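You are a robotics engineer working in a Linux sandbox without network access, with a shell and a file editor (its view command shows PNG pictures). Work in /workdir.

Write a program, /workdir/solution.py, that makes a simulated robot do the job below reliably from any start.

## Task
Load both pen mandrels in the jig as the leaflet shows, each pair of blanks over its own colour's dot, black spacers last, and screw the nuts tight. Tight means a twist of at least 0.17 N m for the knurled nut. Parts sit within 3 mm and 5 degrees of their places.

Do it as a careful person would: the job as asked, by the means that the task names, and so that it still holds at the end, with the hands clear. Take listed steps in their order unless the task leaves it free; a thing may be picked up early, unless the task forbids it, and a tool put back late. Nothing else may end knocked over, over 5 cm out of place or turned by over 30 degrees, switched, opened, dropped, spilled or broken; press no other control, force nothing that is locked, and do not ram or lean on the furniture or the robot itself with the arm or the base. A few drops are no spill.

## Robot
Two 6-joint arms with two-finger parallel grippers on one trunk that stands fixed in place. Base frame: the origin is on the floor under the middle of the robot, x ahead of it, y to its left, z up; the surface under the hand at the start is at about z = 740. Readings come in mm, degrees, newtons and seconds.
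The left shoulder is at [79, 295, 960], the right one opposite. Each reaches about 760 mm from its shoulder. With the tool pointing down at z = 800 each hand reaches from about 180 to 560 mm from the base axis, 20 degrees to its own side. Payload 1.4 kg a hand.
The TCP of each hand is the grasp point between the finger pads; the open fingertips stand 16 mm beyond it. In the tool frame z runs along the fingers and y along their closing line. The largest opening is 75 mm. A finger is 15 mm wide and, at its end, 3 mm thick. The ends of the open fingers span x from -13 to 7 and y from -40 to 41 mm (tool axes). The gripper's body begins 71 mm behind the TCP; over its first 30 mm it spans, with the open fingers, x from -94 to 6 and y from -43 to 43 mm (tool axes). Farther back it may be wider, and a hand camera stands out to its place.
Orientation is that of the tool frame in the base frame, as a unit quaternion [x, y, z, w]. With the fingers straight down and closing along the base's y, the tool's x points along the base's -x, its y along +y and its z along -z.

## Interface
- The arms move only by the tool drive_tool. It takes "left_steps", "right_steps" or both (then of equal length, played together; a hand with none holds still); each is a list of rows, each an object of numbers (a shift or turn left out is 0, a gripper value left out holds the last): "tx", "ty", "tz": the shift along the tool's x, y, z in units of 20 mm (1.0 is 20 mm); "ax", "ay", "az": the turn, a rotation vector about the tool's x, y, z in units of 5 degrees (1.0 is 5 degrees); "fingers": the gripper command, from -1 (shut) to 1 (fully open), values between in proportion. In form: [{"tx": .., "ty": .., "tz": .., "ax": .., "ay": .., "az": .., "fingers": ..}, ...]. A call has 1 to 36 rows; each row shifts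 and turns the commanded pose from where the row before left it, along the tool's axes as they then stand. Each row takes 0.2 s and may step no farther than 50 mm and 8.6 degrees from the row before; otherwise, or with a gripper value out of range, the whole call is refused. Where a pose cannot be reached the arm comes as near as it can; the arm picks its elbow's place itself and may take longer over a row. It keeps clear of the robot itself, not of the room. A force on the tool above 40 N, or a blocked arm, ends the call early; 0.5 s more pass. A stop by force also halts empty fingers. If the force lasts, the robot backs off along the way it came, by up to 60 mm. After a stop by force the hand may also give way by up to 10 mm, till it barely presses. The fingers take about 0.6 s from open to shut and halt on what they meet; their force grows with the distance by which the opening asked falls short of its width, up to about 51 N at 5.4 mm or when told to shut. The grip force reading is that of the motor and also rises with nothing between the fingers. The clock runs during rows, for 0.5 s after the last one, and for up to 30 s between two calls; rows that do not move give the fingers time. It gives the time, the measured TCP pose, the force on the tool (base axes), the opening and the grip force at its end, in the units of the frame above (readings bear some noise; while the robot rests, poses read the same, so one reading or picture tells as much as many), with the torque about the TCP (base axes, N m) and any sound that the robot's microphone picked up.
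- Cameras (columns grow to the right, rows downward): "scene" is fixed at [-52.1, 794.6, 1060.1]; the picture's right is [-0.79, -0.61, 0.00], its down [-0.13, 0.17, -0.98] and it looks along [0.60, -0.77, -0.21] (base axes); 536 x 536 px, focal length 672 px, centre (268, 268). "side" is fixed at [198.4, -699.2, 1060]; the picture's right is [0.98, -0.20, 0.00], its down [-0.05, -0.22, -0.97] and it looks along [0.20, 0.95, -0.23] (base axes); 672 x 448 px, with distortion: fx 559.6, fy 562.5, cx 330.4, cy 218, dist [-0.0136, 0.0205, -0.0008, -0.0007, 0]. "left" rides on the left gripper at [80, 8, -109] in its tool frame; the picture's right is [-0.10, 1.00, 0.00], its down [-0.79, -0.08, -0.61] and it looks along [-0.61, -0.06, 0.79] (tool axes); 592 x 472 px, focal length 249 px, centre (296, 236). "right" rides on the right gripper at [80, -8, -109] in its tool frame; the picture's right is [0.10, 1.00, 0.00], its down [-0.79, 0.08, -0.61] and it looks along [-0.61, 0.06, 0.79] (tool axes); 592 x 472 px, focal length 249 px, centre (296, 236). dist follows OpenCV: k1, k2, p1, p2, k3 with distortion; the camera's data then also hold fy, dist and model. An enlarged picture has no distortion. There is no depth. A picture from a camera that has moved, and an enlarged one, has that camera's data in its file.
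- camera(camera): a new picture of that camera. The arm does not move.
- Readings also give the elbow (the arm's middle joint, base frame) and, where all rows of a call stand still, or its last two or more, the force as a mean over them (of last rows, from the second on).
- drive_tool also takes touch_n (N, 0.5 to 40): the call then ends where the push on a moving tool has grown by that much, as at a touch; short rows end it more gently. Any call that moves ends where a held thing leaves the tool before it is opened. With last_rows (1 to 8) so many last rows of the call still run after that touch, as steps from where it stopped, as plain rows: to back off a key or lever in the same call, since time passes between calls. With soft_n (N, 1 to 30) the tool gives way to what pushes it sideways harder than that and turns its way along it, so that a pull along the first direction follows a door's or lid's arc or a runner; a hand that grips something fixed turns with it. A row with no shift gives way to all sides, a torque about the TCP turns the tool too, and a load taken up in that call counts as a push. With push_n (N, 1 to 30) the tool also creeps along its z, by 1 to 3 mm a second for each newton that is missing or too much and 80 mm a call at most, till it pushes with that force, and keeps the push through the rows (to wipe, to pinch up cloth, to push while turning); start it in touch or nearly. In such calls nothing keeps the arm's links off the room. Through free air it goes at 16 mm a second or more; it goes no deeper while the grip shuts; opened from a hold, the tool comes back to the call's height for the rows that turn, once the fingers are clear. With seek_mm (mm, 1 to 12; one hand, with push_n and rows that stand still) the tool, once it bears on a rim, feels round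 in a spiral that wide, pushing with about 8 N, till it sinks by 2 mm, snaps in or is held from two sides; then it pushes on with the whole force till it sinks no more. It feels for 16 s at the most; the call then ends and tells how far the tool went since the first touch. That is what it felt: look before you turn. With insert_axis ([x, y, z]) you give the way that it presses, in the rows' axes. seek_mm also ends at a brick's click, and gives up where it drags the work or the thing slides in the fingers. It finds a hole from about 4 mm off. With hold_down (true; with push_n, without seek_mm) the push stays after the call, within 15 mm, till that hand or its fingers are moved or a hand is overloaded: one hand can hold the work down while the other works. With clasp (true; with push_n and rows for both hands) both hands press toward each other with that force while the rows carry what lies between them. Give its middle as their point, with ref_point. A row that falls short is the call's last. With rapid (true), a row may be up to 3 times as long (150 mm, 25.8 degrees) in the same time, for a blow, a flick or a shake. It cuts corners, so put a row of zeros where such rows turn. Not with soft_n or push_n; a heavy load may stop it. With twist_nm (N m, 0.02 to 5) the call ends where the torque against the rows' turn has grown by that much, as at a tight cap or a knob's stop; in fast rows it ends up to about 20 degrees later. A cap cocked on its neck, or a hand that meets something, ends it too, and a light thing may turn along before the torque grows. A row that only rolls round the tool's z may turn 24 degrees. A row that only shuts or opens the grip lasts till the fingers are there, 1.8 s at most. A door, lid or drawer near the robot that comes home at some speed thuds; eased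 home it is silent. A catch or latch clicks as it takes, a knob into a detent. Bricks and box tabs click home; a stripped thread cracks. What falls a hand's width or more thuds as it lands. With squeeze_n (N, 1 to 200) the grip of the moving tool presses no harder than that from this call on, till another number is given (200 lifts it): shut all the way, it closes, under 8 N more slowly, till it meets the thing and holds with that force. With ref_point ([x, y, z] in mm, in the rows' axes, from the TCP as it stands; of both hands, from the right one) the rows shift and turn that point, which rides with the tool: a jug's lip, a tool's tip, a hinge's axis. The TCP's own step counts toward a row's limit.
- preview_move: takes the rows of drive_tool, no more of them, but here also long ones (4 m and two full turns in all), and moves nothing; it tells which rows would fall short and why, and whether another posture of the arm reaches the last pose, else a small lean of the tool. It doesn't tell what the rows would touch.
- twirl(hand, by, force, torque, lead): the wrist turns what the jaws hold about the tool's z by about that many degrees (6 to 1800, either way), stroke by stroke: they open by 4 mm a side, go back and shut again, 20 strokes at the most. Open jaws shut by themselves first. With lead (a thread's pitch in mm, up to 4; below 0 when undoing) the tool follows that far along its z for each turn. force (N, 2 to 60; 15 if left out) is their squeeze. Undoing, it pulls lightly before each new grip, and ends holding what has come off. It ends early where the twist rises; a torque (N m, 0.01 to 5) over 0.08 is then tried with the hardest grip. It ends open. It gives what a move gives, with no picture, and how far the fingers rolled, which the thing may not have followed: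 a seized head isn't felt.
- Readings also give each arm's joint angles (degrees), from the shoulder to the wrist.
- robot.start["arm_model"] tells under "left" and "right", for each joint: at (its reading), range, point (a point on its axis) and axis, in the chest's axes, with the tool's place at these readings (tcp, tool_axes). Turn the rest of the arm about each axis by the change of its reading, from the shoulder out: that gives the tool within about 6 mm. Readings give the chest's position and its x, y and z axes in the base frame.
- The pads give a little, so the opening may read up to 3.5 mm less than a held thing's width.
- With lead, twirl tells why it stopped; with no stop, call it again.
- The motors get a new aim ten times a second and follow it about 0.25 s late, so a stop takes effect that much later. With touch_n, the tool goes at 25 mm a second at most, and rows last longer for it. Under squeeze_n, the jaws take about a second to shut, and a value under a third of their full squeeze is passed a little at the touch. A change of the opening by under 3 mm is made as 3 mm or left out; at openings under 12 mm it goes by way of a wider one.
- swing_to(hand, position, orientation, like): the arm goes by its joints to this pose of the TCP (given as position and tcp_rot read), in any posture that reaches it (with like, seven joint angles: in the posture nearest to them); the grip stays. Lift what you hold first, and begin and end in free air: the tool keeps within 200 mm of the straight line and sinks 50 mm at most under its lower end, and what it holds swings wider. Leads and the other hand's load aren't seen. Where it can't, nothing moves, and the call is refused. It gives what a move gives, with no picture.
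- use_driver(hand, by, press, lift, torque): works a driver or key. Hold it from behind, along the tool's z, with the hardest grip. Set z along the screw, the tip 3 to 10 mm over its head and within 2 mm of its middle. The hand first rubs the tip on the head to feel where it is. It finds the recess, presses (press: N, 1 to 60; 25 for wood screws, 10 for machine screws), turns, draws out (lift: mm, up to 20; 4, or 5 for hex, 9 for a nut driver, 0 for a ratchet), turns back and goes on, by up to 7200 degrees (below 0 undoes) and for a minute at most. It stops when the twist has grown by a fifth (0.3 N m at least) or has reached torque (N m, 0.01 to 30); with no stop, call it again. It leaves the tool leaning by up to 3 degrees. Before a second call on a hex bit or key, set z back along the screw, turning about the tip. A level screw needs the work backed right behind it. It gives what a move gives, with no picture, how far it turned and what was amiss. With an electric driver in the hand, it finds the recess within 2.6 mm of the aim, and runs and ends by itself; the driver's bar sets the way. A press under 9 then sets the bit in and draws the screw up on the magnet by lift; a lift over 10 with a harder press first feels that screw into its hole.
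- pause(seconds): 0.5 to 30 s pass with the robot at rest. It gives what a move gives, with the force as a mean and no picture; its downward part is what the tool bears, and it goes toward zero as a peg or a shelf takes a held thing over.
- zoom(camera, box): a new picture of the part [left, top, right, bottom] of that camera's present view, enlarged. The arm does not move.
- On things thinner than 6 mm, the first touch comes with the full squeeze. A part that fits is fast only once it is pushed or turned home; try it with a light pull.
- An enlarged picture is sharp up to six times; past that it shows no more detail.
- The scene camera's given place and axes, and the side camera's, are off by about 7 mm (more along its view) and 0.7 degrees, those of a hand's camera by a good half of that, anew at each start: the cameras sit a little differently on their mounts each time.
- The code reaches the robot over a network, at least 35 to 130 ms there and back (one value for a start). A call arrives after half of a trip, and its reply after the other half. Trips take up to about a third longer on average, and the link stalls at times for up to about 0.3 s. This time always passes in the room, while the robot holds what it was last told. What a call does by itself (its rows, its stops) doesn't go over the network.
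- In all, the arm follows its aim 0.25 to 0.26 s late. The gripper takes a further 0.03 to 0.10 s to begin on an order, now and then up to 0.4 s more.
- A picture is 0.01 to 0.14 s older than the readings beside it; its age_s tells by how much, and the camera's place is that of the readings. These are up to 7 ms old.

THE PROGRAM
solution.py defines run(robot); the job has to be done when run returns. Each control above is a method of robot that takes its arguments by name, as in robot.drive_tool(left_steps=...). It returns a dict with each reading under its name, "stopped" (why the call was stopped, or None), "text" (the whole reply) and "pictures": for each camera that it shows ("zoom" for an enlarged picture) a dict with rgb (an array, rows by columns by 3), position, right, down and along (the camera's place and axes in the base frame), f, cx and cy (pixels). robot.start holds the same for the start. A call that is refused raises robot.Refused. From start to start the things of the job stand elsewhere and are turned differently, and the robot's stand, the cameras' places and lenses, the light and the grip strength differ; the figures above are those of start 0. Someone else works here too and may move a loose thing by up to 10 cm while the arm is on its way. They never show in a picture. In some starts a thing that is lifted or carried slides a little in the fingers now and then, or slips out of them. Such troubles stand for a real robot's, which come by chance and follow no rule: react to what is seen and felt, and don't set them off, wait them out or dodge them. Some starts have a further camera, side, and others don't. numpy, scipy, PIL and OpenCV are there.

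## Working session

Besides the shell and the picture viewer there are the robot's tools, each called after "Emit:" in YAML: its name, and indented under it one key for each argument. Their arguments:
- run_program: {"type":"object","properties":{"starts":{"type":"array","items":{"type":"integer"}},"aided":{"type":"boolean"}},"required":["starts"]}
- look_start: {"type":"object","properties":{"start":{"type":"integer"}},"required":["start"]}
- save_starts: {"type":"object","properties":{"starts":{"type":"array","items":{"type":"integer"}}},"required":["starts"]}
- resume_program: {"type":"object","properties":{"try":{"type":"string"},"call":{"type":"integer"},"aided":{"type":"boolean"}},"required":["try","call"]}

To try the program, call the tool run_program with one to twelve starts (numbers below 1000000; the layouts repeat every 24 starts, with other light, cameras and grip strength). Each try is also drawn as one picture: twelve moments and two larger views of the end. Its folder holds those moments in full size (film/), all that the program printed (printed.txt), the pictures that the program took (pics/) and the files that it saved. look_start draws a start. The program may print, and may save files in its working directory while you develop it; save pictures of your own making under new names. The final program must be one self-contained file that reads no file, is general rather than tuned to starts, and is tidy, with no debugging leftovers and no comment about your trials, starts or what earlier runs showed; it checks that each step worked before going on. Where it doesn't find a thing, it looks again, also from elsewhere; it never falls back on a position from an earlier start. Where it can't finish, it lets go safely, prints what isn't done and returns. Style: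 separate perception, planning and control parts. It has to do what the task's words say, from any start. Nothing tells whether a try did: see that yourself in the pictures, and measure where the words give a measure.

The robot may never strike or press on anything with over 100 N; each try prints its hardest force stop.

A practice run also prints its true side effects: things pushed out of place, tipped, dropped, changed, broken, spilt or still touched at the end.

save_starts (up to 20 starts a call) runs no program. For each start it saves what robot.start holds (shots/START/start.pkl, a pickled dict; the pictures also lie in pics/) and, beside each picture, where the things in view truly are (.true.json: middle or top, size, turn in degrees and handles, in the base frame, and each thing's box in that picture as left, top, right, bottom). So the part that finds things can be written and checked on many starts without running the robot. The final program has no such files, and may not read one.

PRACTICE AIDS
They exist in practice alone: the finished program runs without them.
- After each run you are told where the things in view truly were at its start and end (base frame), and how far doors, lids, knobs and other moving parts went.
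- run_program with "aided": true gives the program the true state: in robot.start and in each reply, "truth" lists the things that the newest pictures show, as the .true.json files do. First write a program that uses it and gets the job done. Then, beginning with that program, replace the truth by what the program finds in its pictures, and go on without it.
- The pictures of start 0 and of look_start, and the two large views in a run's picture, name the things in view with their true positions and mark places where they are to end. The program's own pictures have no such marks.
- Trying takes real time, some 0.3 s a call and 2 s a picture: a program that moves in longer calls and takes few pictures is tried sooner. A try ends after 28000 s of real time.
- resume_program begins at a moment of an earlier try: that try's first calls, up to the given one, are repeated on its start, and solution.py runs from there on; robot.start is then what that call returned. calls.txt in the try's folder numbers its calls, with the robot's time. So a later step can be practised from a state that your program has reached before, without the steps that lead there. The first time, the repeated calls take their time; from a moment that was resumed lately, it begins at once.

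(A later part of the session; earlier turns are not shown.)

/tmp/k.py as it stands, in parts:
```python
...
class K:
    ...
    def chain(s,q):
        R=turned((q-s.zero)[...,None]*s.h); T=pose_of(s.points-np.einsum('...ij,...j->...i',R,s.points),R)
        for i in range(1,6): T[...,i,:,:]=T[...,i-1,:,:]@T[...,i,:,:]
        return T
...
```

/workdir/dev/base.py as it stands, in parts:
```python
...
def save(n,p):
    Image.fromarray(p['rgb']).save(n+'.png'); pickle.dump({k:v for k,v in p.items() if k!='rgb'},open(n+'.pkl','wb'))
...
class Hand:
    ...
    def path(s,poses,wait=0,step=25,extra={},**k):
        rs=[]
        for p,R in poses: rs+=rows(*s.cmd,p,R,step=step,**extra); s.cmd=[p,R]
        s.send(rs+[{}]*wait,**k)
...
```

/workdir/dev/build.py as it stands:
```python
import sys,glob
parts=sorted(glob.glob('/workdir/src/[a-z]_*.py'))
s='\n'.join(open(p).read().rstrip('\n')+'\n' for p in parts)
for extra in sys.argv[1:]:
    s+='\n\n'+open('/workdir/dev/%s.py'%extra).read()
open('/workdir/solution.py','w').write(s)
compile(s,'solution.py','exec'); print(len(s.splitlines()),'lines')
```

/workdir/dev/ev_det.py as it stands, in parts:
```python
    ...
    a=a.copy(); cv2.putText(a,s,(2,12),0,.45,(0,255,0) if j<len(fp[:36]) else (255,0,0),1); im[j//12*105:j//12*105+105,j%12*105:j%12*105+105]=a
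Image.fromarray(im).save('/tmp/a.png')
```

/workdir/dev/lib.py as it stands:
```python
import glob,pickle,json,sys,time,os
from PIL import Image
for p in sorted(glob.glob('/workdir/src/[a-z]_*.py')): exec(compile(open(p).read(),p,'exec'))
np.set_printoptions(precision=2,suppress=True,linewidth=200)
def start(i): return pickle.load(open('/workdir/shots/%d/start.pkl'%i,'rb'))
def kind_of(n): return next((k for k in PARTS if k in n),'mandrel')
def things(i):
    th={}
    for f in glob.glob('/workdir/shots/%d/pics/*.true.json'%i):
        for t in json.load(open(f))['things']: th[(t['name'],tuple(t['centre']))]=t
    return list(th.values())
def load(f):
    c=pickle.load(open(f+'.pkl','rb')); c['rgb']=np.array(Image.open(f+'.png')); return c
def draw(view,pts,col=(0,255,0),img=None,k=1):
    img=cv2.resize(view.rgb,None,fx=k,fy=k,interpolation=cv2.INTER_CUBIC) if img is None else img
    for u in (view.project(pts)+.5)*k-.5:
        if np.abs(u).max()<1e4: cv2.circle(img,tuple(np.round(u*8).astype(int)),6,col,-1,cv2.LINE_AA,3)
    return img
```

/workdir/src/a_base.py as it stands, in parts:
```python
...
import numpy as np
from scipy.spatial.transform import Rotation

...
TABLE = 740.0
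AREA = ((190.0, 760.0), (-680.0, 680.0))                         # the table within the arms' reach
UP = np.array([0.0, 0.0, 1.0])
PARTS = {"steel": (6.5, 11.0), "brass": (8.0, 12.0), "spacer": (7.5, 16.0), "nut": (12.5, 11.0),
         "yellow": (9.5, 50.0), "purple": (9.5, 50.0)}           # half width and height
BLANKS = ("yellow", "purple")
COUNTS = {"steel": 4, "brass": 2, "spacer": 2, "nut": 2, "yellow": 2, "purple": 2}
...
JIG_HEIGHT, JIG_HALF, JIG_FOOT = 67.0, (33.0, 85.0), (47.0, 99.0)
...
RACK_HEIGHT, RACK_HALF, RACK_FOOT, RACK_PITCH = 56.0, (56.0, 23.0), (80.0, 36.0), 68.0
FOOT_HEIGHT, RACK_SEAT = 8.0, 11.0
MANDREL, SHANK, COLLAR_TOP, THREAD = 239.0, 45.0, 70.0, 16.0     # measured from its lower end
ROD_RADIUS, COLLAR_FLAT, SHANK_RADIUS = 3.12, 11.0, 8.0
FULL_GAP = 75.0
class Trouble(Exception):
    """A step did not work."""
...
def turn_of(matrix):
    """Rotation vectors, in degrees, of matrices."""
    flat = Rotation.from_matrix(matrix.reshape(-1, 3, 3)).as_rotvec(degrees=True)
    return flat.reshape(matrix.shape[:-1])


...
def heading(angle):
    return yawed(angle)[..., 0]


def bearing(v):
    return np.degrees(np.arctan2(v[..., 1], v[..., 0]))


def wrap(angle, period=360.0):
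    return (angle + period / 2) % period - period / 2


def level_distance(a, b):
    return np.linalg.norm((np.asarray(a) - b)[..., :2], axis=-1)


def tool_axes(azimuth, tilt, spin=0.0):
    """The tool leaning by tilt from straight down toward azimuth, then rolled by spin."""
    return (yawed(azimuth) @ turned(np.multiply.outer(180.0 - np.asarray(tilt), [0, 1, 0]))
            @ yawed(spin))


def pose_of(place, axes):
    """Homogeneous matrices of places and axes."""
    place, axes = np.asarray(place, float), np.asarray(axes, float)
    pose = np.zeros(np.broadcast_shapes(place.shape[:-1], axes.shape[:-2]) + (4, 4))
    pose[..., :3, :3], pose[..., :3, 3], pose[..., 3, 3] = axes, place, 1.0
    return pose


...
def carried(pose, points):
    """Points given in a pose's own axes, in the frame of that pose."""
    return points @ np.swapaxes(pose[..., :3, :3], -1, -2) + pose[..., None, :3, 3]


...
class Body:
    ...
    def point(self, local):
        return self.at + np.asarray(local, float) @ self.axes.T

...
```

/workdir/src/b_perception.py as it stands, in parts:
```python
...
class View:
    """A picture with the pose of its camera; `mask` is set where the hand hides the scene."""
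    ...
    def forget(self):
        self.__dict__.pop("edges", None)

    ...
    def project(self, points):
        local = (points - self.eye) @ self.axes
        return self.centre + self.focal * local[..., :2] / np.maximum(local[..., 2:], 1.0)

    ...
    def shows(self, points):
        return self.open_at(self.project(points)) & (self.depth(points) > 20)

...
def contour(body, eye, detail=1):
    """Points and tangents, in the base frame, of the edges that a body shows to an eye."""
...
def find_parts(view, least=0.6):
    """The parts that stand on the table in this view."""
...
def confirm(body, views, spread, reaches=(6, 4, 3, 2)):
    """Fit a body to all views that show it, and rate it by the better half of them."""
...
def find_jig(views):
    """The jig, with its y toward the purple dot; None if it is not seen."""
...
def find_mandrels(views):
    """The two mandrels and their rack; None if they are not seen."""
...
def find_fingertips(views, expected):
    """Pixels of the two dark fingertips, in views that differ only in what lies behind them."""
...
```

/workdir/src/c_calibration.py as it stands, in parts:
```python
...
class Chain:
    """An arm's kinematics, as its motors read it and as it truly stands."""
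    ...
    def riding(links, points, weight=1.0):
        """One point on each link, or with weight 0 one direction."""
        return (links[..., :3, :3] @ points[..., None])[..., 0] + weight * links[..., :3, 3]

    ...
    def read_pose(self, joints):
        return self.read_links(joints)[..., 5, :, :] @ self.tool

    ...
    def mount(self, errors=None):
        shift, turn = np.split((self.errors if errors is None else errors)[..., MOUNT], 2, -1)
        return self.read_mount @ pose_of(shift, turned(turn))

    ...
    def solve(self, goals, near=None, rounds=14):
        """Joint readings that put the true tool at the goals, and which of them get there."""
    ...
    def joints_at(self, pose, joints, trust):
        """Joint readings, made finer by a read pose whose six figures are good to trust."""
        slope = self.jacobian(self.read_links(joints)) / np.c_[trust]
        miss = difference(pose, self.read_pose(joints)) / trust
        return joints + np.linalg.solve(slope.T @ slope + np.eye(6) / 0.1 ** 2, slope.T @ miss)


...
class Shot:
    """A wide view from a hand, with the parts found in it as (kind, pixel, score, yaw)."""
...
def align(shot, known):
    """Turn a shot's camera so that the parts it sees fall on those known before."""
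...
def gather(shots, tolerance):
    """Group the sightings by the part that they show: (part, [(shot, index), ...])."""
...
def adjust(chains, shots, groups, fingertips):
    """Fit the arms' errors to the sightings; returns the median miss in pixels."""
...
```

```bash
cd /workdir; cat > src/d_planning.py <<'E'

# ======================================================================================
# Planning
# ======================================================================================

FAR = 60.0                                               # clearances count up to this


def finger_balls():
    """Balls (x, y, z, radius) that fill one finger; y counts from its inner face."""
    balls = []
    for z in (14, 10.5, 6, 0.5, -6, -14, -23, -34, -46, -58):
        radius = (3 + 0.36 * (16 - z)) / 2
        low, high = z - 20.5 + 1.4 * radius, 6.5 - radius
        balls += [(x, radius, z, radius) for x in np.linspace(low, high, int((high - low) / radius / 1.6) + 2)]
    return np.array(balls)


FINGER_BALLS = finger_balls()
HAND_BALLS = np.array([(x, y, -86, 17) for x in (-80, -56, -32, -8) for y in (-36, -12, 12, 36)]
                      + [(-43, 0, z, 35) for z in (-115, -145, -175)]
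                      + [(x, 0, -125, 12) for x in (5, 25, 45, 65)])
CAMERA_BALL = np.array([0, 0, -10, 22.0])                # in the camera's axes


def prisms(body):
    """Rounded prisms (half x, half y, rounding, low, high) that bound a body."""
    if body.kind == "jig":
        return [(*JIG_HALF, 0, 0, JIG_HEIGHT), (*JIG_FOOT, 0, 0, FOOT_HEIGHT)]
    if body.kind == "rack":
        return [(*RACK_HALF, 0, 0, RACK_HEIGHT), (*RACK_FOOT, 0, 0, FOOT_HEIGHT)]
    if body.kind == "mandrel":
        return [(0, 0, SHANK_RADIUS, 0, SHANK), (0, 0, COLLAR_FLAT * 1.15, SHANK, COLLAR_TOP),
                (0, 0, ROD_RADIUS, COLLAR_TOP, MANDREL)]
    radius, height = PARTS[body.kind]
    return [(radius, radius, 0, 0, height) if body.kind in BLANKS else (0, 0, radius, 0, height)]


def block(low, high):
    """An upright box as a solid."""
    return pose_of(np.add(low, high) / 2, np.eye(3)), np.subtract(high, low) / 2, 0.0


def solids_of(body):
    return [(pose_of(body.point([0, 0, (low + high) / 2]), body.axes), np.array([x, y, (high - low) / 2]), rounding)
            for x, y, rounding, low, high in prisms(body)]


def balls_of(body):
    """Balls that cover a body, in the frame that it is posed in."""
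    balls = []
    for x, y, rounding, low, high in prisms(body):
        radius = np.hypot(x, y) + rounding
        inset = min(radius, (high - low) / 2)
        for z in np.linspace(low + inset, high - inset, int((high - low) / (radius + 6)) + 1):
            balls.append((*body.point([0, 0, z]), radius))
    return np.array(balls)


def distances(points, solids):
    """From each point to the nearest solid."""
    flat = points.reshape(-1, 3)
    nearest = np.full(len(flat), 2 * FAR)
    columns = np.ascontiguousarray(flat.T)
    for pose, half, rounding in solids:
        bounds = np.abs(pose[:3, :3]) @ (half + [rounding, rounding, 0]) + 1.5 * FAR
        near = np.flatnonzero((np.abs(columns - pose[:3, 3:]) < bounds[:, None]).all(0))
        x, y, z = np.abs(pose[:3, :3].T @ (columns[:, near] - pose[:3, 3:])) - half[:, None]
        side = np.hypot(np.maximum(x, 0), np.maximum(y, 0)) + np.minimum(np.maximum(x, y), 0) - rounding
        gap = np.hypot(np.maximum(side, 0), np.maximum(z, 0)) + np.minimum(np.maximum(side, z), 0)
        nearest[near] = np.minimum(nearest[near], gap)
    return nearest.reshape(points.shape[:-1])


class World:
    """What is known to be on the table."""
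    STAND = [block((-200, -420, 770), (160, 420, 850))]
    UNSEEN = [block((AREA[0][0], -1000, TABLE), (1200, 1000, TABLE + RACK_SEAT + MANDREL + 5))]

    def __init__(self):
        self.bodies, self.jig, self.clutter = [], None, list(self.UNSEEN)

    def solids(self, without=()):
        return self.STAND + self.clutter + [solid for body in self.bodies if body not in without
                                            for solid in solids_of(body)]

    def of_kind(self, *kinds):
        return [body for body in self.bodies if body.kind in kinds]


def arm_balls(chain, joints, gap, load=None):
    """Centres and radii of balls that cover forearm, hand and load."""
    links = chain.links(joints)
    fingers = FINGER_BALLS + [0, gap / 2, 0, 0]
    camera = [*carried(chain.mount(), CAMERA_BALL[None, :3])[0], CAMERA_BALL[3]]
    balls = np.vstack([fingers, fingers * [1, -1, 1, 1], HAND_BALLS, camera] + ([balls_of(load)] if load else []))
    elbow, wrist, knuckle, palm = np.moveaxis(chain.riding(links, chain.points)[..., 2:, :], -2, 0)
    limb = [wrist + share * (elbow - wrist) for share in (0, 0.17, 0.34, 0.5)] + [knuckle + (knuckle - palm) / 3]
    centres = carried(links[..., 5, :, :] @ chain.tool, balls[:, :3])
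    return np.concatenate([centres, np.stack(limb, -2)], -2), np.r_[balls[:, 3], [46] * len(limb)]


def clearance(chain, joints, solids, gap, load=None, table=True):
    """How far the arm, with this opening and load, stays from the solids and from the table."""
    centres, radii = arm_balls(chain, joints, gap, load)
    room = distances(centres, solids) - radii
    above = centres[..., 2] - radii - TABLE
    above[..., :0 if table else 2 * len(FINGER_BALLS)] = FAR
    return np.minimum(np.minimum(room, above).min(-1), FAR)


# ---- Ways through free air -------------------------------------------------------------

LEVERS = np.array([9.0, 9.0, 7.0, 4.5, 3.5, 2.5])        # mm that a degree of each joint may move the hand


def span(a, b):
    return np.linalg.norm((a - b) * LEVERS, axis=-1)


def route(chain, start, goal, solids, gap, load=None, margin=22.0):
    """Joint poses from start to goal that keep the margin, or as much of it as their ends allow."""
    ends = clearance(chain, np.array([start, goal]), solids, gap, load)
    places = chain.pose(np.array([start, goal]))[:, :3, 3]

    def free(joints):
        away = np.linalg.norm(chain.pose(joints)[:, None, :3, 3] - places, axis=-1)
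        return clearance(chain, joints, solids, gap, load) >= np.minimum(margin, (ends - 1.5 + 0.08 * away).min(1))

    def passable(a, b):
        return free(np.linspace(a, b, int(span(a, b) / 14) + 3)[1:-1]).all()

    if passable(start, goal):
        return [start, goal]
    random = np.random.default_rng(0)
    for count in (150, 500):
        share = np.clip(random.uniform(-0.5, 1.5, (count, 1)), 0, 1)
        scatter = random.normal(size=(count, 6)) * random.uniform(3, 30, (count, 1)) * [0.5, 1, 1, 1, 0.7, 0.5]
        nodes = np.clip(start + share * (goal - start) + scatter + np.abs(scatter[:, 1:2]) * [0, -0.5, 0, 0, 0, 0],
                        *chain.limits.T)
        nodes = np.vstack([start, goal, nodes[clearance(chain, nodes, solids, gap, load) > margin]])
        costs, checked = span(nodes[:, None], nodes) + 40, set()
        for _ in range(count):
            before = dijkstra(costs, indices=1, return_predecessors=True)[1]
            if before[0] < 0:
                break
            way = [0]
            while way[-1] != 1:
                way.append(before[way[-1]])
            for a, b in zip(way, way[1:]):
                if (a, b) not in checked and not passable(nodes[a], nodes[b]):
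                    costs[a, b] = costs[b, a] = 0
                    break
                checked.add((a, b))
            else:
                return list(nodes[way])
    return None


def paced(way, step):
    """Joint poses along a way, at most step apart, easing in and out."""
    lengths = np.r_[0, np.cumsum([max(span(a, b), np.abs(a - b).sum() * step / 7.5) for a, b in zip(way, way[1:])])]
    marks = [0.0]
    while marks[-1] < lengths[-1] or len(marks) < 2:
        corner = np.abs(lengths - marks[-1]).min()
        marks.append(min(lengths[-1], marks[-1] + min(step, step / 3 + corner / 2)))
    return np.stack([np.interp(marks[1:], lengths, column) for column in np.transpose(way)], -1)


# ---- Places to look from ---------------------------------------------------------------

def in_sight(chain, joints, points, solids):
    """How well each pose's wide view would show each point, from 0 to 1."""
    cameras = chain.pose(joints) @ chain.mount()
    rays = points - cameras[:, None, :3, 3]
    local, length = rays @ cameras[:, :3, :3], np.linalg.norm(rays, axis=-1)
    across, down = np.moveaxis(local[..., :2] / np.maximum(local[..., 2:], 1), -1, 0)
    quality = ((np.abs(across) < 1.08) & (down > -0.86) & (down < -0.2)
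               & (rays[..., 2] < -0.42 * length)) * np.clip((620 - length) / 200, 0, 1)
    rows, columns = np.nonzero(quality)
    toward = rays[rows, columns] / rays[rows, columns][:, 2:]
    for rise in (12, 32, 55):
        quality[rows, columns] *= distances(points[columns] + rise * toward, solids) > 4
    return quality


def viewpoints(chain, world, count, lowest, tilts, random):
    """Random poses in free air, with the hand no lower than lowest and leaning within tilts."""
    azimuth, reach = random.uniform(-85, 85, count), random.uniform(230, 600, count)
    places = chain.points[0] * [1, 1, 0] + heading(azimuth) * reach[:, None]
    places[:, 2] = random.uniform(lowest, 1060, count)
    axes = tool_axes(azimuth + random.normal(0, 22, count), random.uniform(*tilts, count),
                     random.normal(0, 1, count) * random.choice([10, 50], count))
    joints, reached = chain.solve(pose_of(places, axes), rounds=10)
    joints = joints[reached]
    return joints[clearance(chain, joints, world.solids(), FULL_GAP) > 28]
E
cat > src/e_control.py <<'E'

# ======================================================================================
# Control
# ======================================================================================

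FRICTION = np.array([0.4, 0.8, 0.9, 1.1, 0.8, 0.8])      # degrees by which each joint trails its aim
GEAR_PLAY = 0.15


class Arm:
    """One arm with its hand and camera."""

    def __init__(self, robot, side, world):
        self.robot, self.side, self.world = robot, side, world
        self.chain = Chain(robot.start, side)
        self.play, self.joints, self.load = np.zeros(6), self.chain.zero, None
        self.read(robot.start)
        self.aim = self.joints
        self.command = self.chain.read_pose(self.joints)

    # ---- Readings

    def read(self, reply):
        self.reply = reply
        pose = pose_of(self.reading("position"), Rotation.from_quat(self.reading("tcp_rot")).as_matrix())
        self.moved_to(self.chain.joints_at(pose, self.reading("joint angles")[JOINTS], [0.05] * 3 + [0.1] * 3))

    def reading(self, name):
        return np.array(self.reply[f"{self.side}_{name}"], float)

    def moved_to(self, joints):
        self.play = np.clip(self.play + (joints - self.joints) / GEAR_PLAY, -1, 1)
        self.joints = joints

    gap = property(lambda self: float(self.reading("finger_gap")))
    pose = property(lambda self: self.chain.pose(self.joints, self.play))

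    def view(self, box):
        """An enlarged picture, with the camera where it truly is."""
        view = View(self.robot.zoom(camera=self.side, box=[int(edge) for edge in box])["pictures"]["zoom"])
        tool = view.pose @ np.linalg.inv(self.chain.read_mount)
        self.moved_to(self.chain.joints_at(tool, self.joints, [0.05] * 3 + [0.01] * 3))
        view.pose = self.pose @ self.chain.mount()
        return view

    def wide_view(self):
        """The half of the picture that the hand leaves free, at twice the size."""
        width, height = self.frame.size // 2
        left, right = self.view((0, 0, width, height)), self.view((width, 0, 2 * width, height))
        left.rgb, left.pose = np.hstack([left.rgb, right.rgb]), right.pose
        return left

    @property
    def frame(self):
        """The camera as it now stands, without a new picture."""
        view = View(self.robot.start["pictures"][self.side])
        view.pose = self.pose @ self.chain.mount()
        return view

    # ---- Moves

    def drive(self, aims, fingers=None, **options):
        """Send joint aims as rows; returns why the arm stopped early, if it did."""
        for first in range(0, len(aims), 36):
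            rows = []
            for aim in aims[first:first + 36]:
                goal = self.chain.read_pose(aim)
                step = np.linalg.inv(self.command) @ goal
                values = np.r_[step[:3, 3] / 20, turn_of(step[:3, :3]) / 5]
                rows.append(dict(zip(("tx", "ty", "tz", "ax", "ay", "az"), values.tolist())))
                self.command, self.aim = goal, aim
                self.moved_to(np.clip(self.joints, aim - 2.5 * FRICTION, aim + 2.5 * FRICTION))
            if fingers is not None:
                rows[0]["fingers"] = float(np.clip(2 * fingers / FULL_GAP - 1, -1, 1))
            self.read(self.robot.drive_tool(**{f"{self.side}_steps": rows}, **options))
            if self.reply["stopped"]:
                return self.reply["stopped"]
        return None

    def follow(self, way, step=45.0, rest=2):
        aims = paced([self.aim, *way], step)
        stopped = self.drive(np.vstack([aims] + [aims[-1:]] * rest))
        if stopped:
            raise Trouble(f"the {self.side} arm was stopped: {stopped}")

    def travel(self, goal, without=()):
        way = route(self.chain, self.aim, goal, self.world.solids(without), self.gap, self.load)
        if way is None:
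            raise Trouble(f"the {self.side} arm has no free way")
        self.follow(way[1:])

    def reach(self, pose):
        joints, reached = self.chain.solve(pose, self.aim)
        if not reached:
            raise Trouble(f"the {self.side} arm can't reach its goal")
        return joints

    def rise(self):
        """From the start, straight up to over the tallest thing."""
        place = self.pose[:3, 3] * [1, 1, 0] + (TABLE + 312) * UP
        self.follow([self.reach(pose_of(place, tool_axes(0, 12)))])

    def park(self):
        """Out of the other arm's way."""
        outward = np.sign(self.chain.points[0, 1]) * 60
        place = self.chain.points[0] * [1, 1, 0] + 290 * heading(outward) + (TABLE + 315) * UP
        goal = self.chain.solve(pose_of(place, tool_axes(outward, 20)))[0]
        if span(goal, self.aim) > 60:
            self.travel(goal)
E
cat > src/f_survey.py <<'E'

class Survey:
    """Looks over the table with both hands, calibrates the arms and maps what it finds."""

    def __init__(self, arms, world):
        self.arms, self.world = arms, world
        self.shots, self.fingertips = [], {}
        self.random = np.random.default_rng(0)
        cells = np.stack(np.meshgrid(*[np.arange(*ends, 30) for ends in AREA], [TABLE + 6]), -1).reshape(-1, 3)
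        self.cells = cells[np.min([level_distance(cells, arm.chain.points[0]) for arm in arms], 0) < 700]
        self.unseen = np.ones(len(self.cells))

    def take_turn(self, arm):
        for other in self.arms:
            if other is not arm:
                other.park()

    def shoot(self, arm):
        view = arm.wide_view()
        sightings = [(part.kind, view.project(part.middle), part.score, part.yaw) for part in find_parts(view, 0.52)]
        view.forget()
        self.unseen *= 1 - 0.75 * in_sight(arm.chain, arm.joints[None], self.cells, self.screens())[0]
        return Shot(arm.chain, arm.joints, arm.play, view, sightings)

    def screens(self):
        return [solid for body in self.world.of_kind("jig", "rack") for solid in solids_of(body)]

    def learn(self, arm):
        """Take a shot and let it correct the calibration."""
        shot = self.shoot(arm)
        align(shot, [part for part, _ in gather(self.shots, 16)])
        self.shots.append(shot)
        self.calibrate(22)

    def calibrate(self, tolerance):
        return adjust([arm.chain for arm in self.arms], self.shots, gather(self.shots, tolerance), self.fingertips)

    def interest(self):
        """What a look at each cell is worth: most where it is unseen and near to known parts."""
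        known = np.array([part.at for part, _ in gather(self.shots, 16)] or [[400.0, 0, TABLE]])
        nearest = level_distance(self.cells[:, None], known).min(1)
        return self.unseen * (0.15 + np.exp(-(nearest / 170) ** 2))

    def go_to_best(self, arm, poses, merit):
        for index in np.argsort(-merit)[:8]:
            way = route(arm.chain, arm.aim, poses[index], self.world.solids(), arm.gap, arm.load)
            if way:
                return arm.follow(way[1:], rest=4)
        raise Trouble(f"the {arm.side} arm finds no place to look from")

    def explore(self, arm, looks):
        """Look from above at the parts of the table that have been seen least."""
        self.take_turn(arm)
        poses = viewpoints(arm.chain, self.world, 900, TABLE + 295, (8, 38), self.random)
        sight = in_sight(arm.chain, poses, self.cells, self.screens())
        for _ in range(looks):
            marks = np.array([part.middle for part, _ in gather(self.shots, 16)]).reshape(-1, 3)
            overlap = np.minimum(in_sight(arm.chain, poses, marks, self.screens()).sum(1), 4) + 0.5
            self.go_to_best(arm, poses, sight @ self.interest() * overlap)
            self.learn(arm)

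    def refine(self, arm, looks):
        """Look at the parts from postures like those of the work, each unlike those before."""
        self.take_turn(arm)
        poses = viewpoints(arm.chain, self.world, 900, TABLE + 130, (20, 48), self.random)
        marks = np.array([part.middle for part, members in gather(self.shots, 12) if len(members) > 1])
        sight = np.minimum(in_sight(arm.chain, poses, marks, self.screens()).sum(1), 7)
        for _ in range(looks):
            before = np.array([shot.joints for shot in self.shots if shot.chain is arm.chain])
            self.go_to_best(arm, poses, sight * np.linalg.norm(poses[:, None] - before, axis=-1).min(1) ** 0.7)
            self.learn(arm)

    def see_fingertips(self, arm):
        views = [shot.view for shot in self.shots if shot.chain is arm.chain]
        own = copy(views[0])
        own.pose = arm.chain.mount()
        self.fingertips[arm.chain] = find_fingertips(views, own.project(FINGERTIP * [[1, -1, 1], [1, 1, 1]]))

    def map_fixtures(self):
        views = [shot.view for shot in self.shots]
        jig, rack = find_jig(views), find_mandrels(views)
        if jig and rack:
            self.world.jig, self.world.bodies = jig, [jig, *rack]
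        return bool(jig and rack)

    def map_parts(self):
        """Put the best-seen parts of each kind on the map; tells whether all are there."""
        views, parts = [shot.view for shot in self.shots], []
        for part, members in sorted(gather(self.shots, 10), key=lambda group: -group[0].score):
            if (sum(other.kind == part.kind for other in parts) < COUNTS[part.kind] and len(members) > 1
                    and all(level_distance(part.at, other.at) > 12 for other in parts)):
                parts.append(confirm(part, views, [3, 3, 0, 0, 0, 10 * (part.kind in BLANKS)], (3, 2, 2)))
        self.world.bodies = self.world.of_kind("jig", "rack", "mandrel") + parts
        return len(parts) == sum(COUNTS.values())

    def run(self):
        for arm in self.arms:
            arm.rise()
        for attempt in range(4):
            for arm in self.arms:
                self.explore(arm, 3 if attempt else 5)
            self.calibrate(14)
            if self.map_fixtures():
                break
        else:
            raise Trouble("the jig and the mandrels were not found")
        self.world.clutter = []
        self.map_parts()
        for arm in self.arms[::-1]:
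            self.refine(arm, 5)
            self.see_fingertips(arm)
        for attempt in range(4):
            self.calibrate(10)
            if self.map_parts():
                break
            for arm in self.arms:
                self.explore(arm, 2)
E
sed -i 's/^from scipy.spatial.transform import Rotation/from scipy.sparse.csgraph import dijkstra\nfrom scipy.spatial.transform import Rotation/' src/a_base.py
cat > dev/hooks.py <<'E'
import pickle, os, time, io, glob, traceback, json
from PIL import Image
np.set_printoptions(precision=2,suppress=True,linewidth=200)
class Counter:
    def __init__(s,robot): s.__dict__.update(robot=robot,n=0,start=robot.start,Refused=robot.Refused,t=robot.start['time_s'],truth=robot.start.get('truth'),last=robot.start)
    def __getattr__(s,k):
        f=getattr(s.robot,k)
        def g(*a,**kw):
            s.n+=1; r=f(*a,**kw); s.t=r.get('time_s',s.t)
            if 'left_position' in r: s.last=r
            if r.get('truth'): s.truth=r['truth']
            return r
        return g
class P(pickle.Pickler):
    def persistent_id(s,o):
        if type(o).__name__=='Counter': return 'robot'
        if isinstance(o,type) and o.__name__ in ('Body','View','Shot','Chain','World','Arm','Survey','Job','Grasp','Transfer','Hold','Station') : return o.__name__
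    def reducer_override(s,o):
        if type(o).__name__ in ('Body','View','Shot','Chain','World','Arm','Survey','Job','Grasp','Transfer','Hold','Station') and not isinstance(o,type):
            import copyreg
            d={k:v for k,v in o.__dict__.items() if k!='edges'}
            if 'rgb' in d: d['rgb']=cv2.imencode('.png',d['rgb'])[1].tobytes()
            return copyreg._reconstructor,(type(o),object,None),d
        return NotImplemented
def dump(o,name):
    with open(name,'wb') as f: P(f).dump(o)
def undump(name,robot=None):
    class U(pickle.Unpickler):
        def persistent_load(s,k): return robot if k=='robot' else globals()[k]
    def setstate(s,d):
        s.__dict__.update(d)
        if isinstance(s.rgb,bytes): s.rgb=cv2.imdecode(np.frombuffer(s.rgb,np.uint8),-1)
    View.__setstate__=setstate
    return U(open(name,'rb')).load()
E
cat > dev/x_survey.py <<'E'
def run(robot):
    import socket
    print(socket.gethostname(),os.cpu_count(),os.path.exists('/workdir/src'),os.getcwd(),__name__)
    robot=Counter(robot); world=World(); arms=[Arm(robot,s,world) for s in ('left','right')]; S=Survey(arms,world); t=time.process_time()
    try: S.run()
    except Exception: traceback.print_exc()
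    dump(S,'survey.pkl'); print('shots',len(S.shots),'bodies',len(world.bodies),'calls',robot.n,'t',robot.t,'cpu %.0f'%(time.process_time()-t))
E
python3 dev/build.py hooks x_survey
cat > /tmp/t.py <<'E'
exec(open('/workdir/dev/lib.py').read())
class Fake:
    def __init__(s,st): s.start=st
R=Fake(start(0)); W=World(); arms=[Arm(R,h,W) for h in ('left','right')]; S=Survey(arms,W)
for a in arms:
    print(a.joints,a.pose[:3,3]); a.follow=lambda way,**k: (print('follow',len(way),len(paced([a.aim,*way],45))),setattr(a,'aim',way[-1]))
    a.rise(); print(a.chain.pose(a.aim)[:3,3],clearance(a.chain,a.aim[None],W.solids(),75)); a.park(); print(a.aim,a.chain.pose(a.aim)[:3,3])
    t=time.time(); P=viewpoints(a.chain,W,900,1035,(8,38),S.random); print(len(P),time.time()-t)
    t=time.time(); s=in_sight(a.chain,P,S.cells,[]); print(s.shape,time.time()-t); m=s@S.interest(); print(a.chain.pose(P[m.argmax()]),m.max())
    t=time.time(); S.go_to_best(a,P,m); print(time.time()-t)
E
python3 /tmp/t.py
```

```text
1341 lines
[13.65  9.76 93.76 76.3  90.24 13.04] [323.97 226.03 983.41]
follow 1 6
[ 323.97  226.03 1052.  ] [40.48]
follow 1 17
[-59.23  -2.46  89.84  72.64  90.92   0.49] [ 205.    551.05 1055.  ]
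344 0.057770729064941406
(344, 845) 0.03680562973022461
[[  -0.85    0.52    0.12  311.03]
 [   0.51    0.85   -0.12   71.73]
 [  -0.16   -0.05   -0.99 1041.83]
 [   0.      0.      0.      1.  ]] 74.11496904447812
follow 1 24
0.002168416976928711
[47.45 23.   76.36 80.45 89.21 46.41] [267.35 -22.86 983.4 ]Traceback (most recent call last):
  File "/tmp/t.py", line 7, in <module>
    a.rise(); print(a.chain.pose(a.aim)[:3,3],clearance(a.chain,a.aim[None],W.solids(),75)); a.park(); print(a.aim,a.chain.pose(a.aim)[:3,3])
    ~~~~~~^^
  File "/workdir/src/e_control.py", line 101, in rise
    self.follow([self.reach(pose_of(place, tool_axes(0, 12)))])
                 ~~~~~~~~~~^^^^^^^^^^^^^^^^^^^^^^^^^^^^^^^^^^
  File "/workdir/src/e_control.py", line 95, in reach
    raise Trouble(f"the {self.side} arm can't reach its goal")
Trouble: the right arm can't reach its goal
```

```bash
cd /workdir; python3 - <<'E'
s=open('src/e_control.py').read()
s=s.replace('''        self.follow([self.reach(pose_of(place, tool_axes(0, 12)))])''','''        axes = tool_axes(bearing(place - self.chain.points[0]), 22)
        self.follow([self.chain.solve(pose_of(place, axes), self.aim)[0]])''')
open('src/e_control.py','w').write(s)
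E
python3 dev/build.py hooks x_survey; python3 /tmp/t.py | tail -12
```

```text
1342 lines
follow 1 13
[ 267.35  -22.86 1052.  ] [40.42]
follow 1 25
[-59.23  -2.47  89.85  72.64  90.92   0.49] [ 205.   -551.25 1055.  ]
362 0.05082225799560547
(362, 845) 0.02658247947692871
[[  -0.84   -0.45    0.31  294.58]
 [  -0.43    0.89    0.12  -89.33]
 [  -0.33   -0.04   -0.94 1045.53]
 [   0.      0.      0.      1.  ]] 75.10635985953203
follow 1 23
0.0021257400512695312
```

Emit:
run_program:
  starts: [0,4,14]

```text
start 0: the program ran to its end; ended at 185 s after 73 calls; force stops 0; side effects: none; picture: runs/010_start0/film.png
truly, at the start (base frame, mm): pen mandrel middle [486.0, 350.0, 871.0], turned -90.0 degrees; steel bushing middle [390.0, 17.0, 745.0], turned -148.0 degrees; purple pen blank middle [404.0, 116.0, 765.0], turned -113.0 degrees; brass bushing middle [403.0, -38.0, 746.0], turned -87.0 degrees; purple pen blank middle [300.0, 341.0, 765.0], turned -142.0 degrees; steel bushing middle [318.0, -14.0, 745.0], turned 45.0 degrees; black spacer middle [289.0, -52.0, 748.0], turned -99.0 degrees; pen mandrel middle [554.0, 350.0, 871.0], turned -90.0 degrees; steel bushing middle [366.0, -24.0, 745.0], turned 74.0 degrees; yellow pen blank middle [395.0, 262.0, 765.0], turned 150.0 degrees; brass bushing middle [395.0, 177.0, 746.0], turned -77.0 degrees; yellow pen blank middle [338.0, 39.0, 765.0], turned -7.0 degrees; steel bushing middle [334.0, 80.0, 745.0], turned -108.0 degrees; black spacer middle [454.0, -39.0, 748.0], turned -95.0 degrees; knurled nut middle [298.0, -175.0, 745.0], turned 119.0 degrees; knurled nut middle [407.0, -80.0, 745.0], turned -141.0 degrees
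truly, at the end (base frame, mm): pen mandrel middle [486.0, 350.0, 871.0], turned -90.0 degrees; steel bushing middle [390.0, 17.0, 745.0], turned -148.0 degrees; purple pen blank middle [404.0, 116.0, 765.0], turned -113.0 degrees; brass bushing middle [403.0, -38.0, 746.0], turned -87.0 degrees; purple pen blank middle [300.0, 341.0, 765.0], turned -142.0 degrees; steel bushing middle [318.0, -14.0, 745.0], turned 45.0 degrees; black spacer middle [289.0, -52.0, 748.0], turned -99.0 degrees; pen mandrel middle [554.0, 350.0, 871.0], turned -90.0 degrees; steel bushing middle [366.0, -24.0, 745.0], turned 74.0 degrees; yellow pen blank middle [395.0, 262.0, 765.0], turned 150.0 degrees; brass bushing middle [395.0, 177.0, 746.0], turned -77.0 degrees; yellow pen blank middle [338.0, 39.0, 765.0], turned -7.0 degrees; steel bushing middle [334.0, 80.0, 745.0], turned -108.0 degrees; black spacer middle [454.0, -39.0, 748.0], turned -95.0 degrees; knurled nut middle [298.0, -175.0, 745.0], turned 119.0 degrees; knurled nut middle [407.0, -80.0, 745.0], turned -141.0 degrees
vm 2 True /workdir/runs/010_start0 <run_path>
shots 20 bodies 18 calls 73 t 184.5 cpu 15

start 4: the program ran to its end; ended at 216 s after 90 calls; force stops 0; side effects: none; picture: runs/010_start4/film.png
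truly, at the start (base frame, mm): pen mandrel middle [626.0, -202.0, 871.0], turned -135.0 degrees; steel bushing middle [580.0, -424.0, 745.0], turned -26.0 degrees; purple pen blank middle [337.0, -336.0, 765.0], turned -70.0 degrees; brass bushing middle [433.0, -528.0, 746.0], turned 165.0 degrees; purple pen blank middle [396.0, -169.0, 765.0], turned -123.0 degrees; steel bushing middle [306.0, -609.0, 745.0], turned -179.0 degrees; black spacer middle [242.0, -305.0, 748.0], turned -176.0 degrees; pen mandrel middle [675.0, -250.0, 871.0], turned -135.0 degrees; steel bushing middle [354.0, -463.0, 745.0], turned -74.0 degrees; yellow pen blank middle [395.0, -575.0, 765.0], turned 126.0 degrees; brass bushing middle [421.0, -265.0, 746.0], turned -164.0 degrees; yellow pen blank middle [423.0, -124.0, 765.0], turned 116.0 degrees; steel bushing middle [334.0, -491.0, 745.0], turned -65.0 degrees; black spacer middle [354.0, -292.0, 748.0], turned -80.0 degrees; knurled nut middle [301.0, -549.0, 745.0], turned -99.0 degrees; knurled nut middle [493.0, -462.0, 745.0], turned 28.0 degrees
truly, at the end (base frame, mm): pen mandrel middle [626.0, -202.0, 871.0], turned -135.0 degrees; steel bushing middle [580.0, -424.0, 745.0], turned -26.0 degrees; purple pen blank middle [337.0, -336.0, 765.0], turned -70.0 degrees; brass bushing middle [433.0, -528.0, 746.0], turned 165.0 degrees; purple pen blank middle [396.0, -169.0, 765.0], turned -123.0 degrees; steel bushing middle [306.0, -609.0, 745.0], turned -179.0 degrees; black spacer middle [242.0, -305.0, 748.0], turned -176.0 degrees; pen mandrel middle [675.0, -250.0, 871.0], turned -135.0 degrees; steel bushing middle [354.0, -463.0, 745.0], turned -74.0 degrees; yellow pen blank middle [395.0, -575.0,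 765.0], turned 126.0 degrees; brass bushing middle [421.0, -265.0, 746.0], turned -164.0 degrees; yellow pen blank middle [423.0, -124.0, 765.0], turned 116.0 degrees; steel bushing middle [334.0, -491.0, 745.0], turned -65.0 degrees; black spacer middle [354.0, -292.0, 748.0], turned -80.0 degrees; knurled nut middle [301.0, -549.0, 745.0], turned -99.0 degrees; knurled nut middle [493.0, -462.0, 745.0], turned 28.0 degrees
vm 2 True /workdir/runs/010_start4 <run_path>
shots 26 bodies 18 calls 90 t 216.0 cpu 20

start 14: the program ran to its end; ended at 164 s after 71 calls; force stops 0; side effects: none; picture: runs/010_start14/film.png
truly, at the start (base frame, mm): pen mandrel middle [536.0, 300.0, 871.0], turned -90.0 degrees; steel bushing middle [619.0, -21.0, 745.0], turned -111.0 degrees; purple pen blank middle [389.0, 99.0, 765.0], turned -148.0 degrees; brass bushing middle [446.0, 132.0, 746.0], turned -156.0 degrees; purple pen blank middle [634.0, 128.0, 765.0], turned -169.0 degrees; steel bushing middle [449.0, 97.0, 745.0], turned 26.0 degrees; black spacer middle [384.0, -14.0, 748.0], turned -54.0 degrees; pen mandrel middle [604.0, 300.0, 871.0], turned -90.0 degrees; steel bushing middle [728.0, -180.0, 745.0], turned 34.0 degrees; yellow pen blank middle [438.0, 172.0, 765.0], turned -139.0 degrees; brass bushing middle [679.0, 67.0, 746.0], turned 155.0 degrees; yellow pen blank middle [661.0, 186.0, 765.0], turned -139.0 degrees; steel bushing middle [477.0, -166.0, 745.0], turned -174.0 degrees; black spacer middle [449.0, 247.0, 748.0], turned -73.0 degrees; knurled nut middle [360.0, -196.0, 745.0], turned -163.0 degrees; knurled nut middle [439.0, 24.0, 745.0], turned 132.0 degrees
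truly, at the end (base frame, mm): pen mandrel middle [536.0, 300.0, 871.0], turned -90.0 degrees; steel bushing middle [619.0, -21.0, 745.0], turned -111.0 degrees; purple pen blank middle [389.0, 99.0, 765.0], turned -148.0 degrees; brass bushing middle [446.0, 132.0, 746.0], turned -156.0 degrees; purple pen blank middle [634.0, 128.0, 765.0], turned -169.0 degrees; steel bushing middle [449.0, 97.0, 745.0], turned 26.0 degrees; black spacer middle [384.0, -14.0, 748.0], turned -54.0 degrees; pen mandrel middle [604.0, 300.0, 871.0], turned -90.0 degrees; steel bushing middle [728.0, -180.0, 745.0], turned 34.0 degrees; yellow pen blank middle [438.0, 172.0, 765.0], turned -139.0 degrees; brass bushing middle [679.0, 67.0, 746.0], turned 155.0 degrees; yellow pen blank middle [661.0, 186.0, 765.0], turned -139.0 degrees; steel bushing middle [477.0, -166.0, 745.0], turned -174.0 degrees; black spacer middle [449.0, 247.0, 748.0], turned -73.0 degrees; knurled nut middle [360.0, -196.0, 745.0], turned -163.0 degrees; knurled nut middle [439.0, 24.0, 745.0], turned 132.0 degrees
vm 2 True /workdir/runs/010_start14 <run_path>
shots 20 bodies 18 calls 71 t 164.0 cpu 15
```

```bash
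cd /workdir; cat > dev/ev_survey.py <<'E'
exec(open('/workdir/dev/lib.py').read()); exec(open('/workdir/dev/hooks.py').read())
def align2(A,B):
    a,b=A.mean(0),B.mean(0); H=(A-a).T@(B-b); t=np.arctan2(H[0,1]-H[1,0],H[0,0]+H[1,1]); R=np.array([[np.cos(t),-np.sin(t)],[np.sin(t),np.cos(t)]]); return (A-a)@R.T+b,np.degrees(t),b-a,np.std(A-a)/np.std(B-b)
for d in sys.argv[1:]:
    st=int(d.split('start')[1]); S=undump(d+'/survey.pkl'); T=things(st%24); A=[];B=[];ye=[];miss=[]
    for t in T:
        c=[b for b in S.world.bodies if b.kind==kind_of(t['name'])]; b=min(c,key=lambda b:level_distance(b.at,t['centre']),default=None)
        if b is None or level_distance(b.at,t['centre'])>15: miss.append((kind_of(t['name']),t['centre'][:2])); continue
        A.append(b.at[:2]); B.append(t['centre'][:2])
        if b.kind in BLANKS: ye.append(wrap(b.yaw-t['yaw'],90))
    if len(A)<3: print(st,'FAIL'); continue
    A,B=np.array(A),np.array(B); C,t,sh,sc=align2(A,B); e=np.linalg.norm(C-B,axis=1)
    print(st,'n',len(S.shots),'shift',sh,'rot %.2f scale %.4f rms %.2f max %.2f'%(t,sc,(e**2).mean()**.5,e.max()),'yaw',np.round(ye,1),'jig',S.world.jig.at,'%.1f %.2f'%(S.world.jig.yaw,S.world.jig.score),'miss',miss,'px %.2f'%S.calibrate(10),'minscore %.2f'%min(b.score for b in S.world.bodies if b.kind!='rack'))
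    if os.environ.get('V'):
      for a in S.arms:
        own=copy([s.view for s in S.shots if s.chain is a.chain][0]); own.pose=a.chain.mount()
        print('  ',a.side,a.chain.errors[OFFSET],a.chain.errors[FOOT],a.chain.errors[MOUNT],[len(s.sightings) for s in S.shots if s.chain is a.chain],(S.fingertips[a.chain]-own.project(FINGERTIP*[[1,-1,1],[1,1,1]])).ravel())
E
V=1 python3 dev/ev_survey.py runs/010_*
cat > dev/sh_survey.py <<'E'
exec(open('/workdir/dev/lib.py').read()); exec(open('/workdir/dev/hooks.py').read())
S=undump(sys.argv[1]+'/survey.pkl'); ims=[]
for i in map(int,sys.argv[2:]):
    s=S.shots[i]; im=s.view.rgb.copy()
    for b in S.world.bodies:
        if b.kind!='rack': p=contour(b,s.view.eye)[0]; draw(s.view,p[s.view.shows(p)],img=im)
    for k,u,sc,y in s.sightings: cv2.putText(im,'%s %.2f'%(k[:3],sc),(int(u[0])+12,int(u[1])),0,.45,(255,0,0),1)
    for u in S.fingertips.get(s.chain,[]): cv2.circle(im,tuple(u.astype(int)),3,(255,0,0),-1)
    ims.append(im)
Image.fromarray(np.vstack(ims)).save('/tmp/a.png')
E
python3 dev/sh_survey.py runs/010_start14 0 6 12
```

```text
0 n 20 shift [ 5.04 -2.26] rot -0.12 scale 1.0096 rms 3.33 max 12.29 yaw [-0.9 -0.2 -0.3 -0.1] jig [485.03 105.36 739.89] 0.5 0.89 miss [('mandrel', [486.0, 350.0])] px 0.44 minscore 0.71
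   left [0.56 0.88 0.15 0.89 2.56 1.63] [-0.2  -0.29 -1.02 -0.11 -1.52 -0.08] [ 4.43  1.04  1.19 -0.21 -0.47 -0.02] [13, 12, 6, 13, 13, 8, 12, 9, 12, 9] [-1.53 -0.44 -1.36  0.28]
   right [ 0.41 -0.09  1.41  0.38  0.85  2.44] [ 0.2   0.28 -0.96  0.05 -1.08  0.06] [-6.34  2.8   2.37  0.2  -0.31 -0.07] [7, 4, 11, 10, 4, 10, 9, 10, 9, 12] [-0.25  0.03  0.41 -0.14]
14 n 20 shift [12.91  3.98] rot 0.10 scale 1.0103 rms 2.01 max 3.23 yaw [] jig [526.81  46.53 740.53] -0.0 0.86 miss [('steel', [619.0, -21.0]), ('purple', [389.0, 99.0]), ('brass', [446.0, 132.0]), ('purple', [634.0, 128.0]), ('steel', [728.0, -180.0]), ('yellow', [438.0, 172.0]), ('brass', [679.0, 67.0]), ('yellow', [661.0, 186.0]), ('steel', [477.0, -166.0]), ('spacer', [449.0, 247.0]), ('nut', [360.0, -196.0]), ('nut', [439.0, 24.0])] px 0.55 minscore 0.37
   left [-0.34  0.03 -0.38  2.86 -2.41  2.24] [ 0.07  1.28 -5.99  0.05 -1.08  0.05] [-0.35  1.93 -1.74 -0.05  0.07  0.06] [9, 12, 7, 9, 8, 7, 10, 9, 9, 8] [-2.18 -0.6   1.27 -0.72]
   right [-0.25  0.43 -1.27  3.08 -1.12 -6.47] [-0.09 -1.28 -4.37 -0.43 -1.25 -0.04] [ 0.15 -0.05 -0.29  0.19  0.11 -0.11] [6, 9, 10, 7, 10, 6, 7, 7, 6, 7] [-0.83 -0.83  2.   -0.44]
4 n 26 shift [10.71  1.72] rot 0.19 scale 1.0055 rms 2.50 max 7.26 yaw [ 0.3  0.2 -2.7  1.4] jig [ 441.63 -384.09  739.85] -44.9 0.84 miss [] px 0.57 minscore 0.45
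   left [-0.36  0.39  0.64  2.59 -2.56 -4.59] [ 0.21  0.63 -4.24 -0.06 -1.34  0.05] [ 0.88  2.78 -0.15  0.41 -0.13  0.25] [4, 5, 6, 6, 7, 6, 6, 6, 7, 7, 10, 8, 9] [-1.18 -0.34 -0.19 -0.54]
   right [-0.2   0.08  0.78  2.16 -0.11 -0.77] [-0.21 -0.63 -0.73  0.08 -0.71 -0.03] [ 0.83 -0.42  3.11 -0.07 -0.18 -0.15] [10, 8, 5, 7, 4, 6, 6, 8, 8, 6, 4, 12, 7] [ 0.16  0.36  0.26 -0.23]
```

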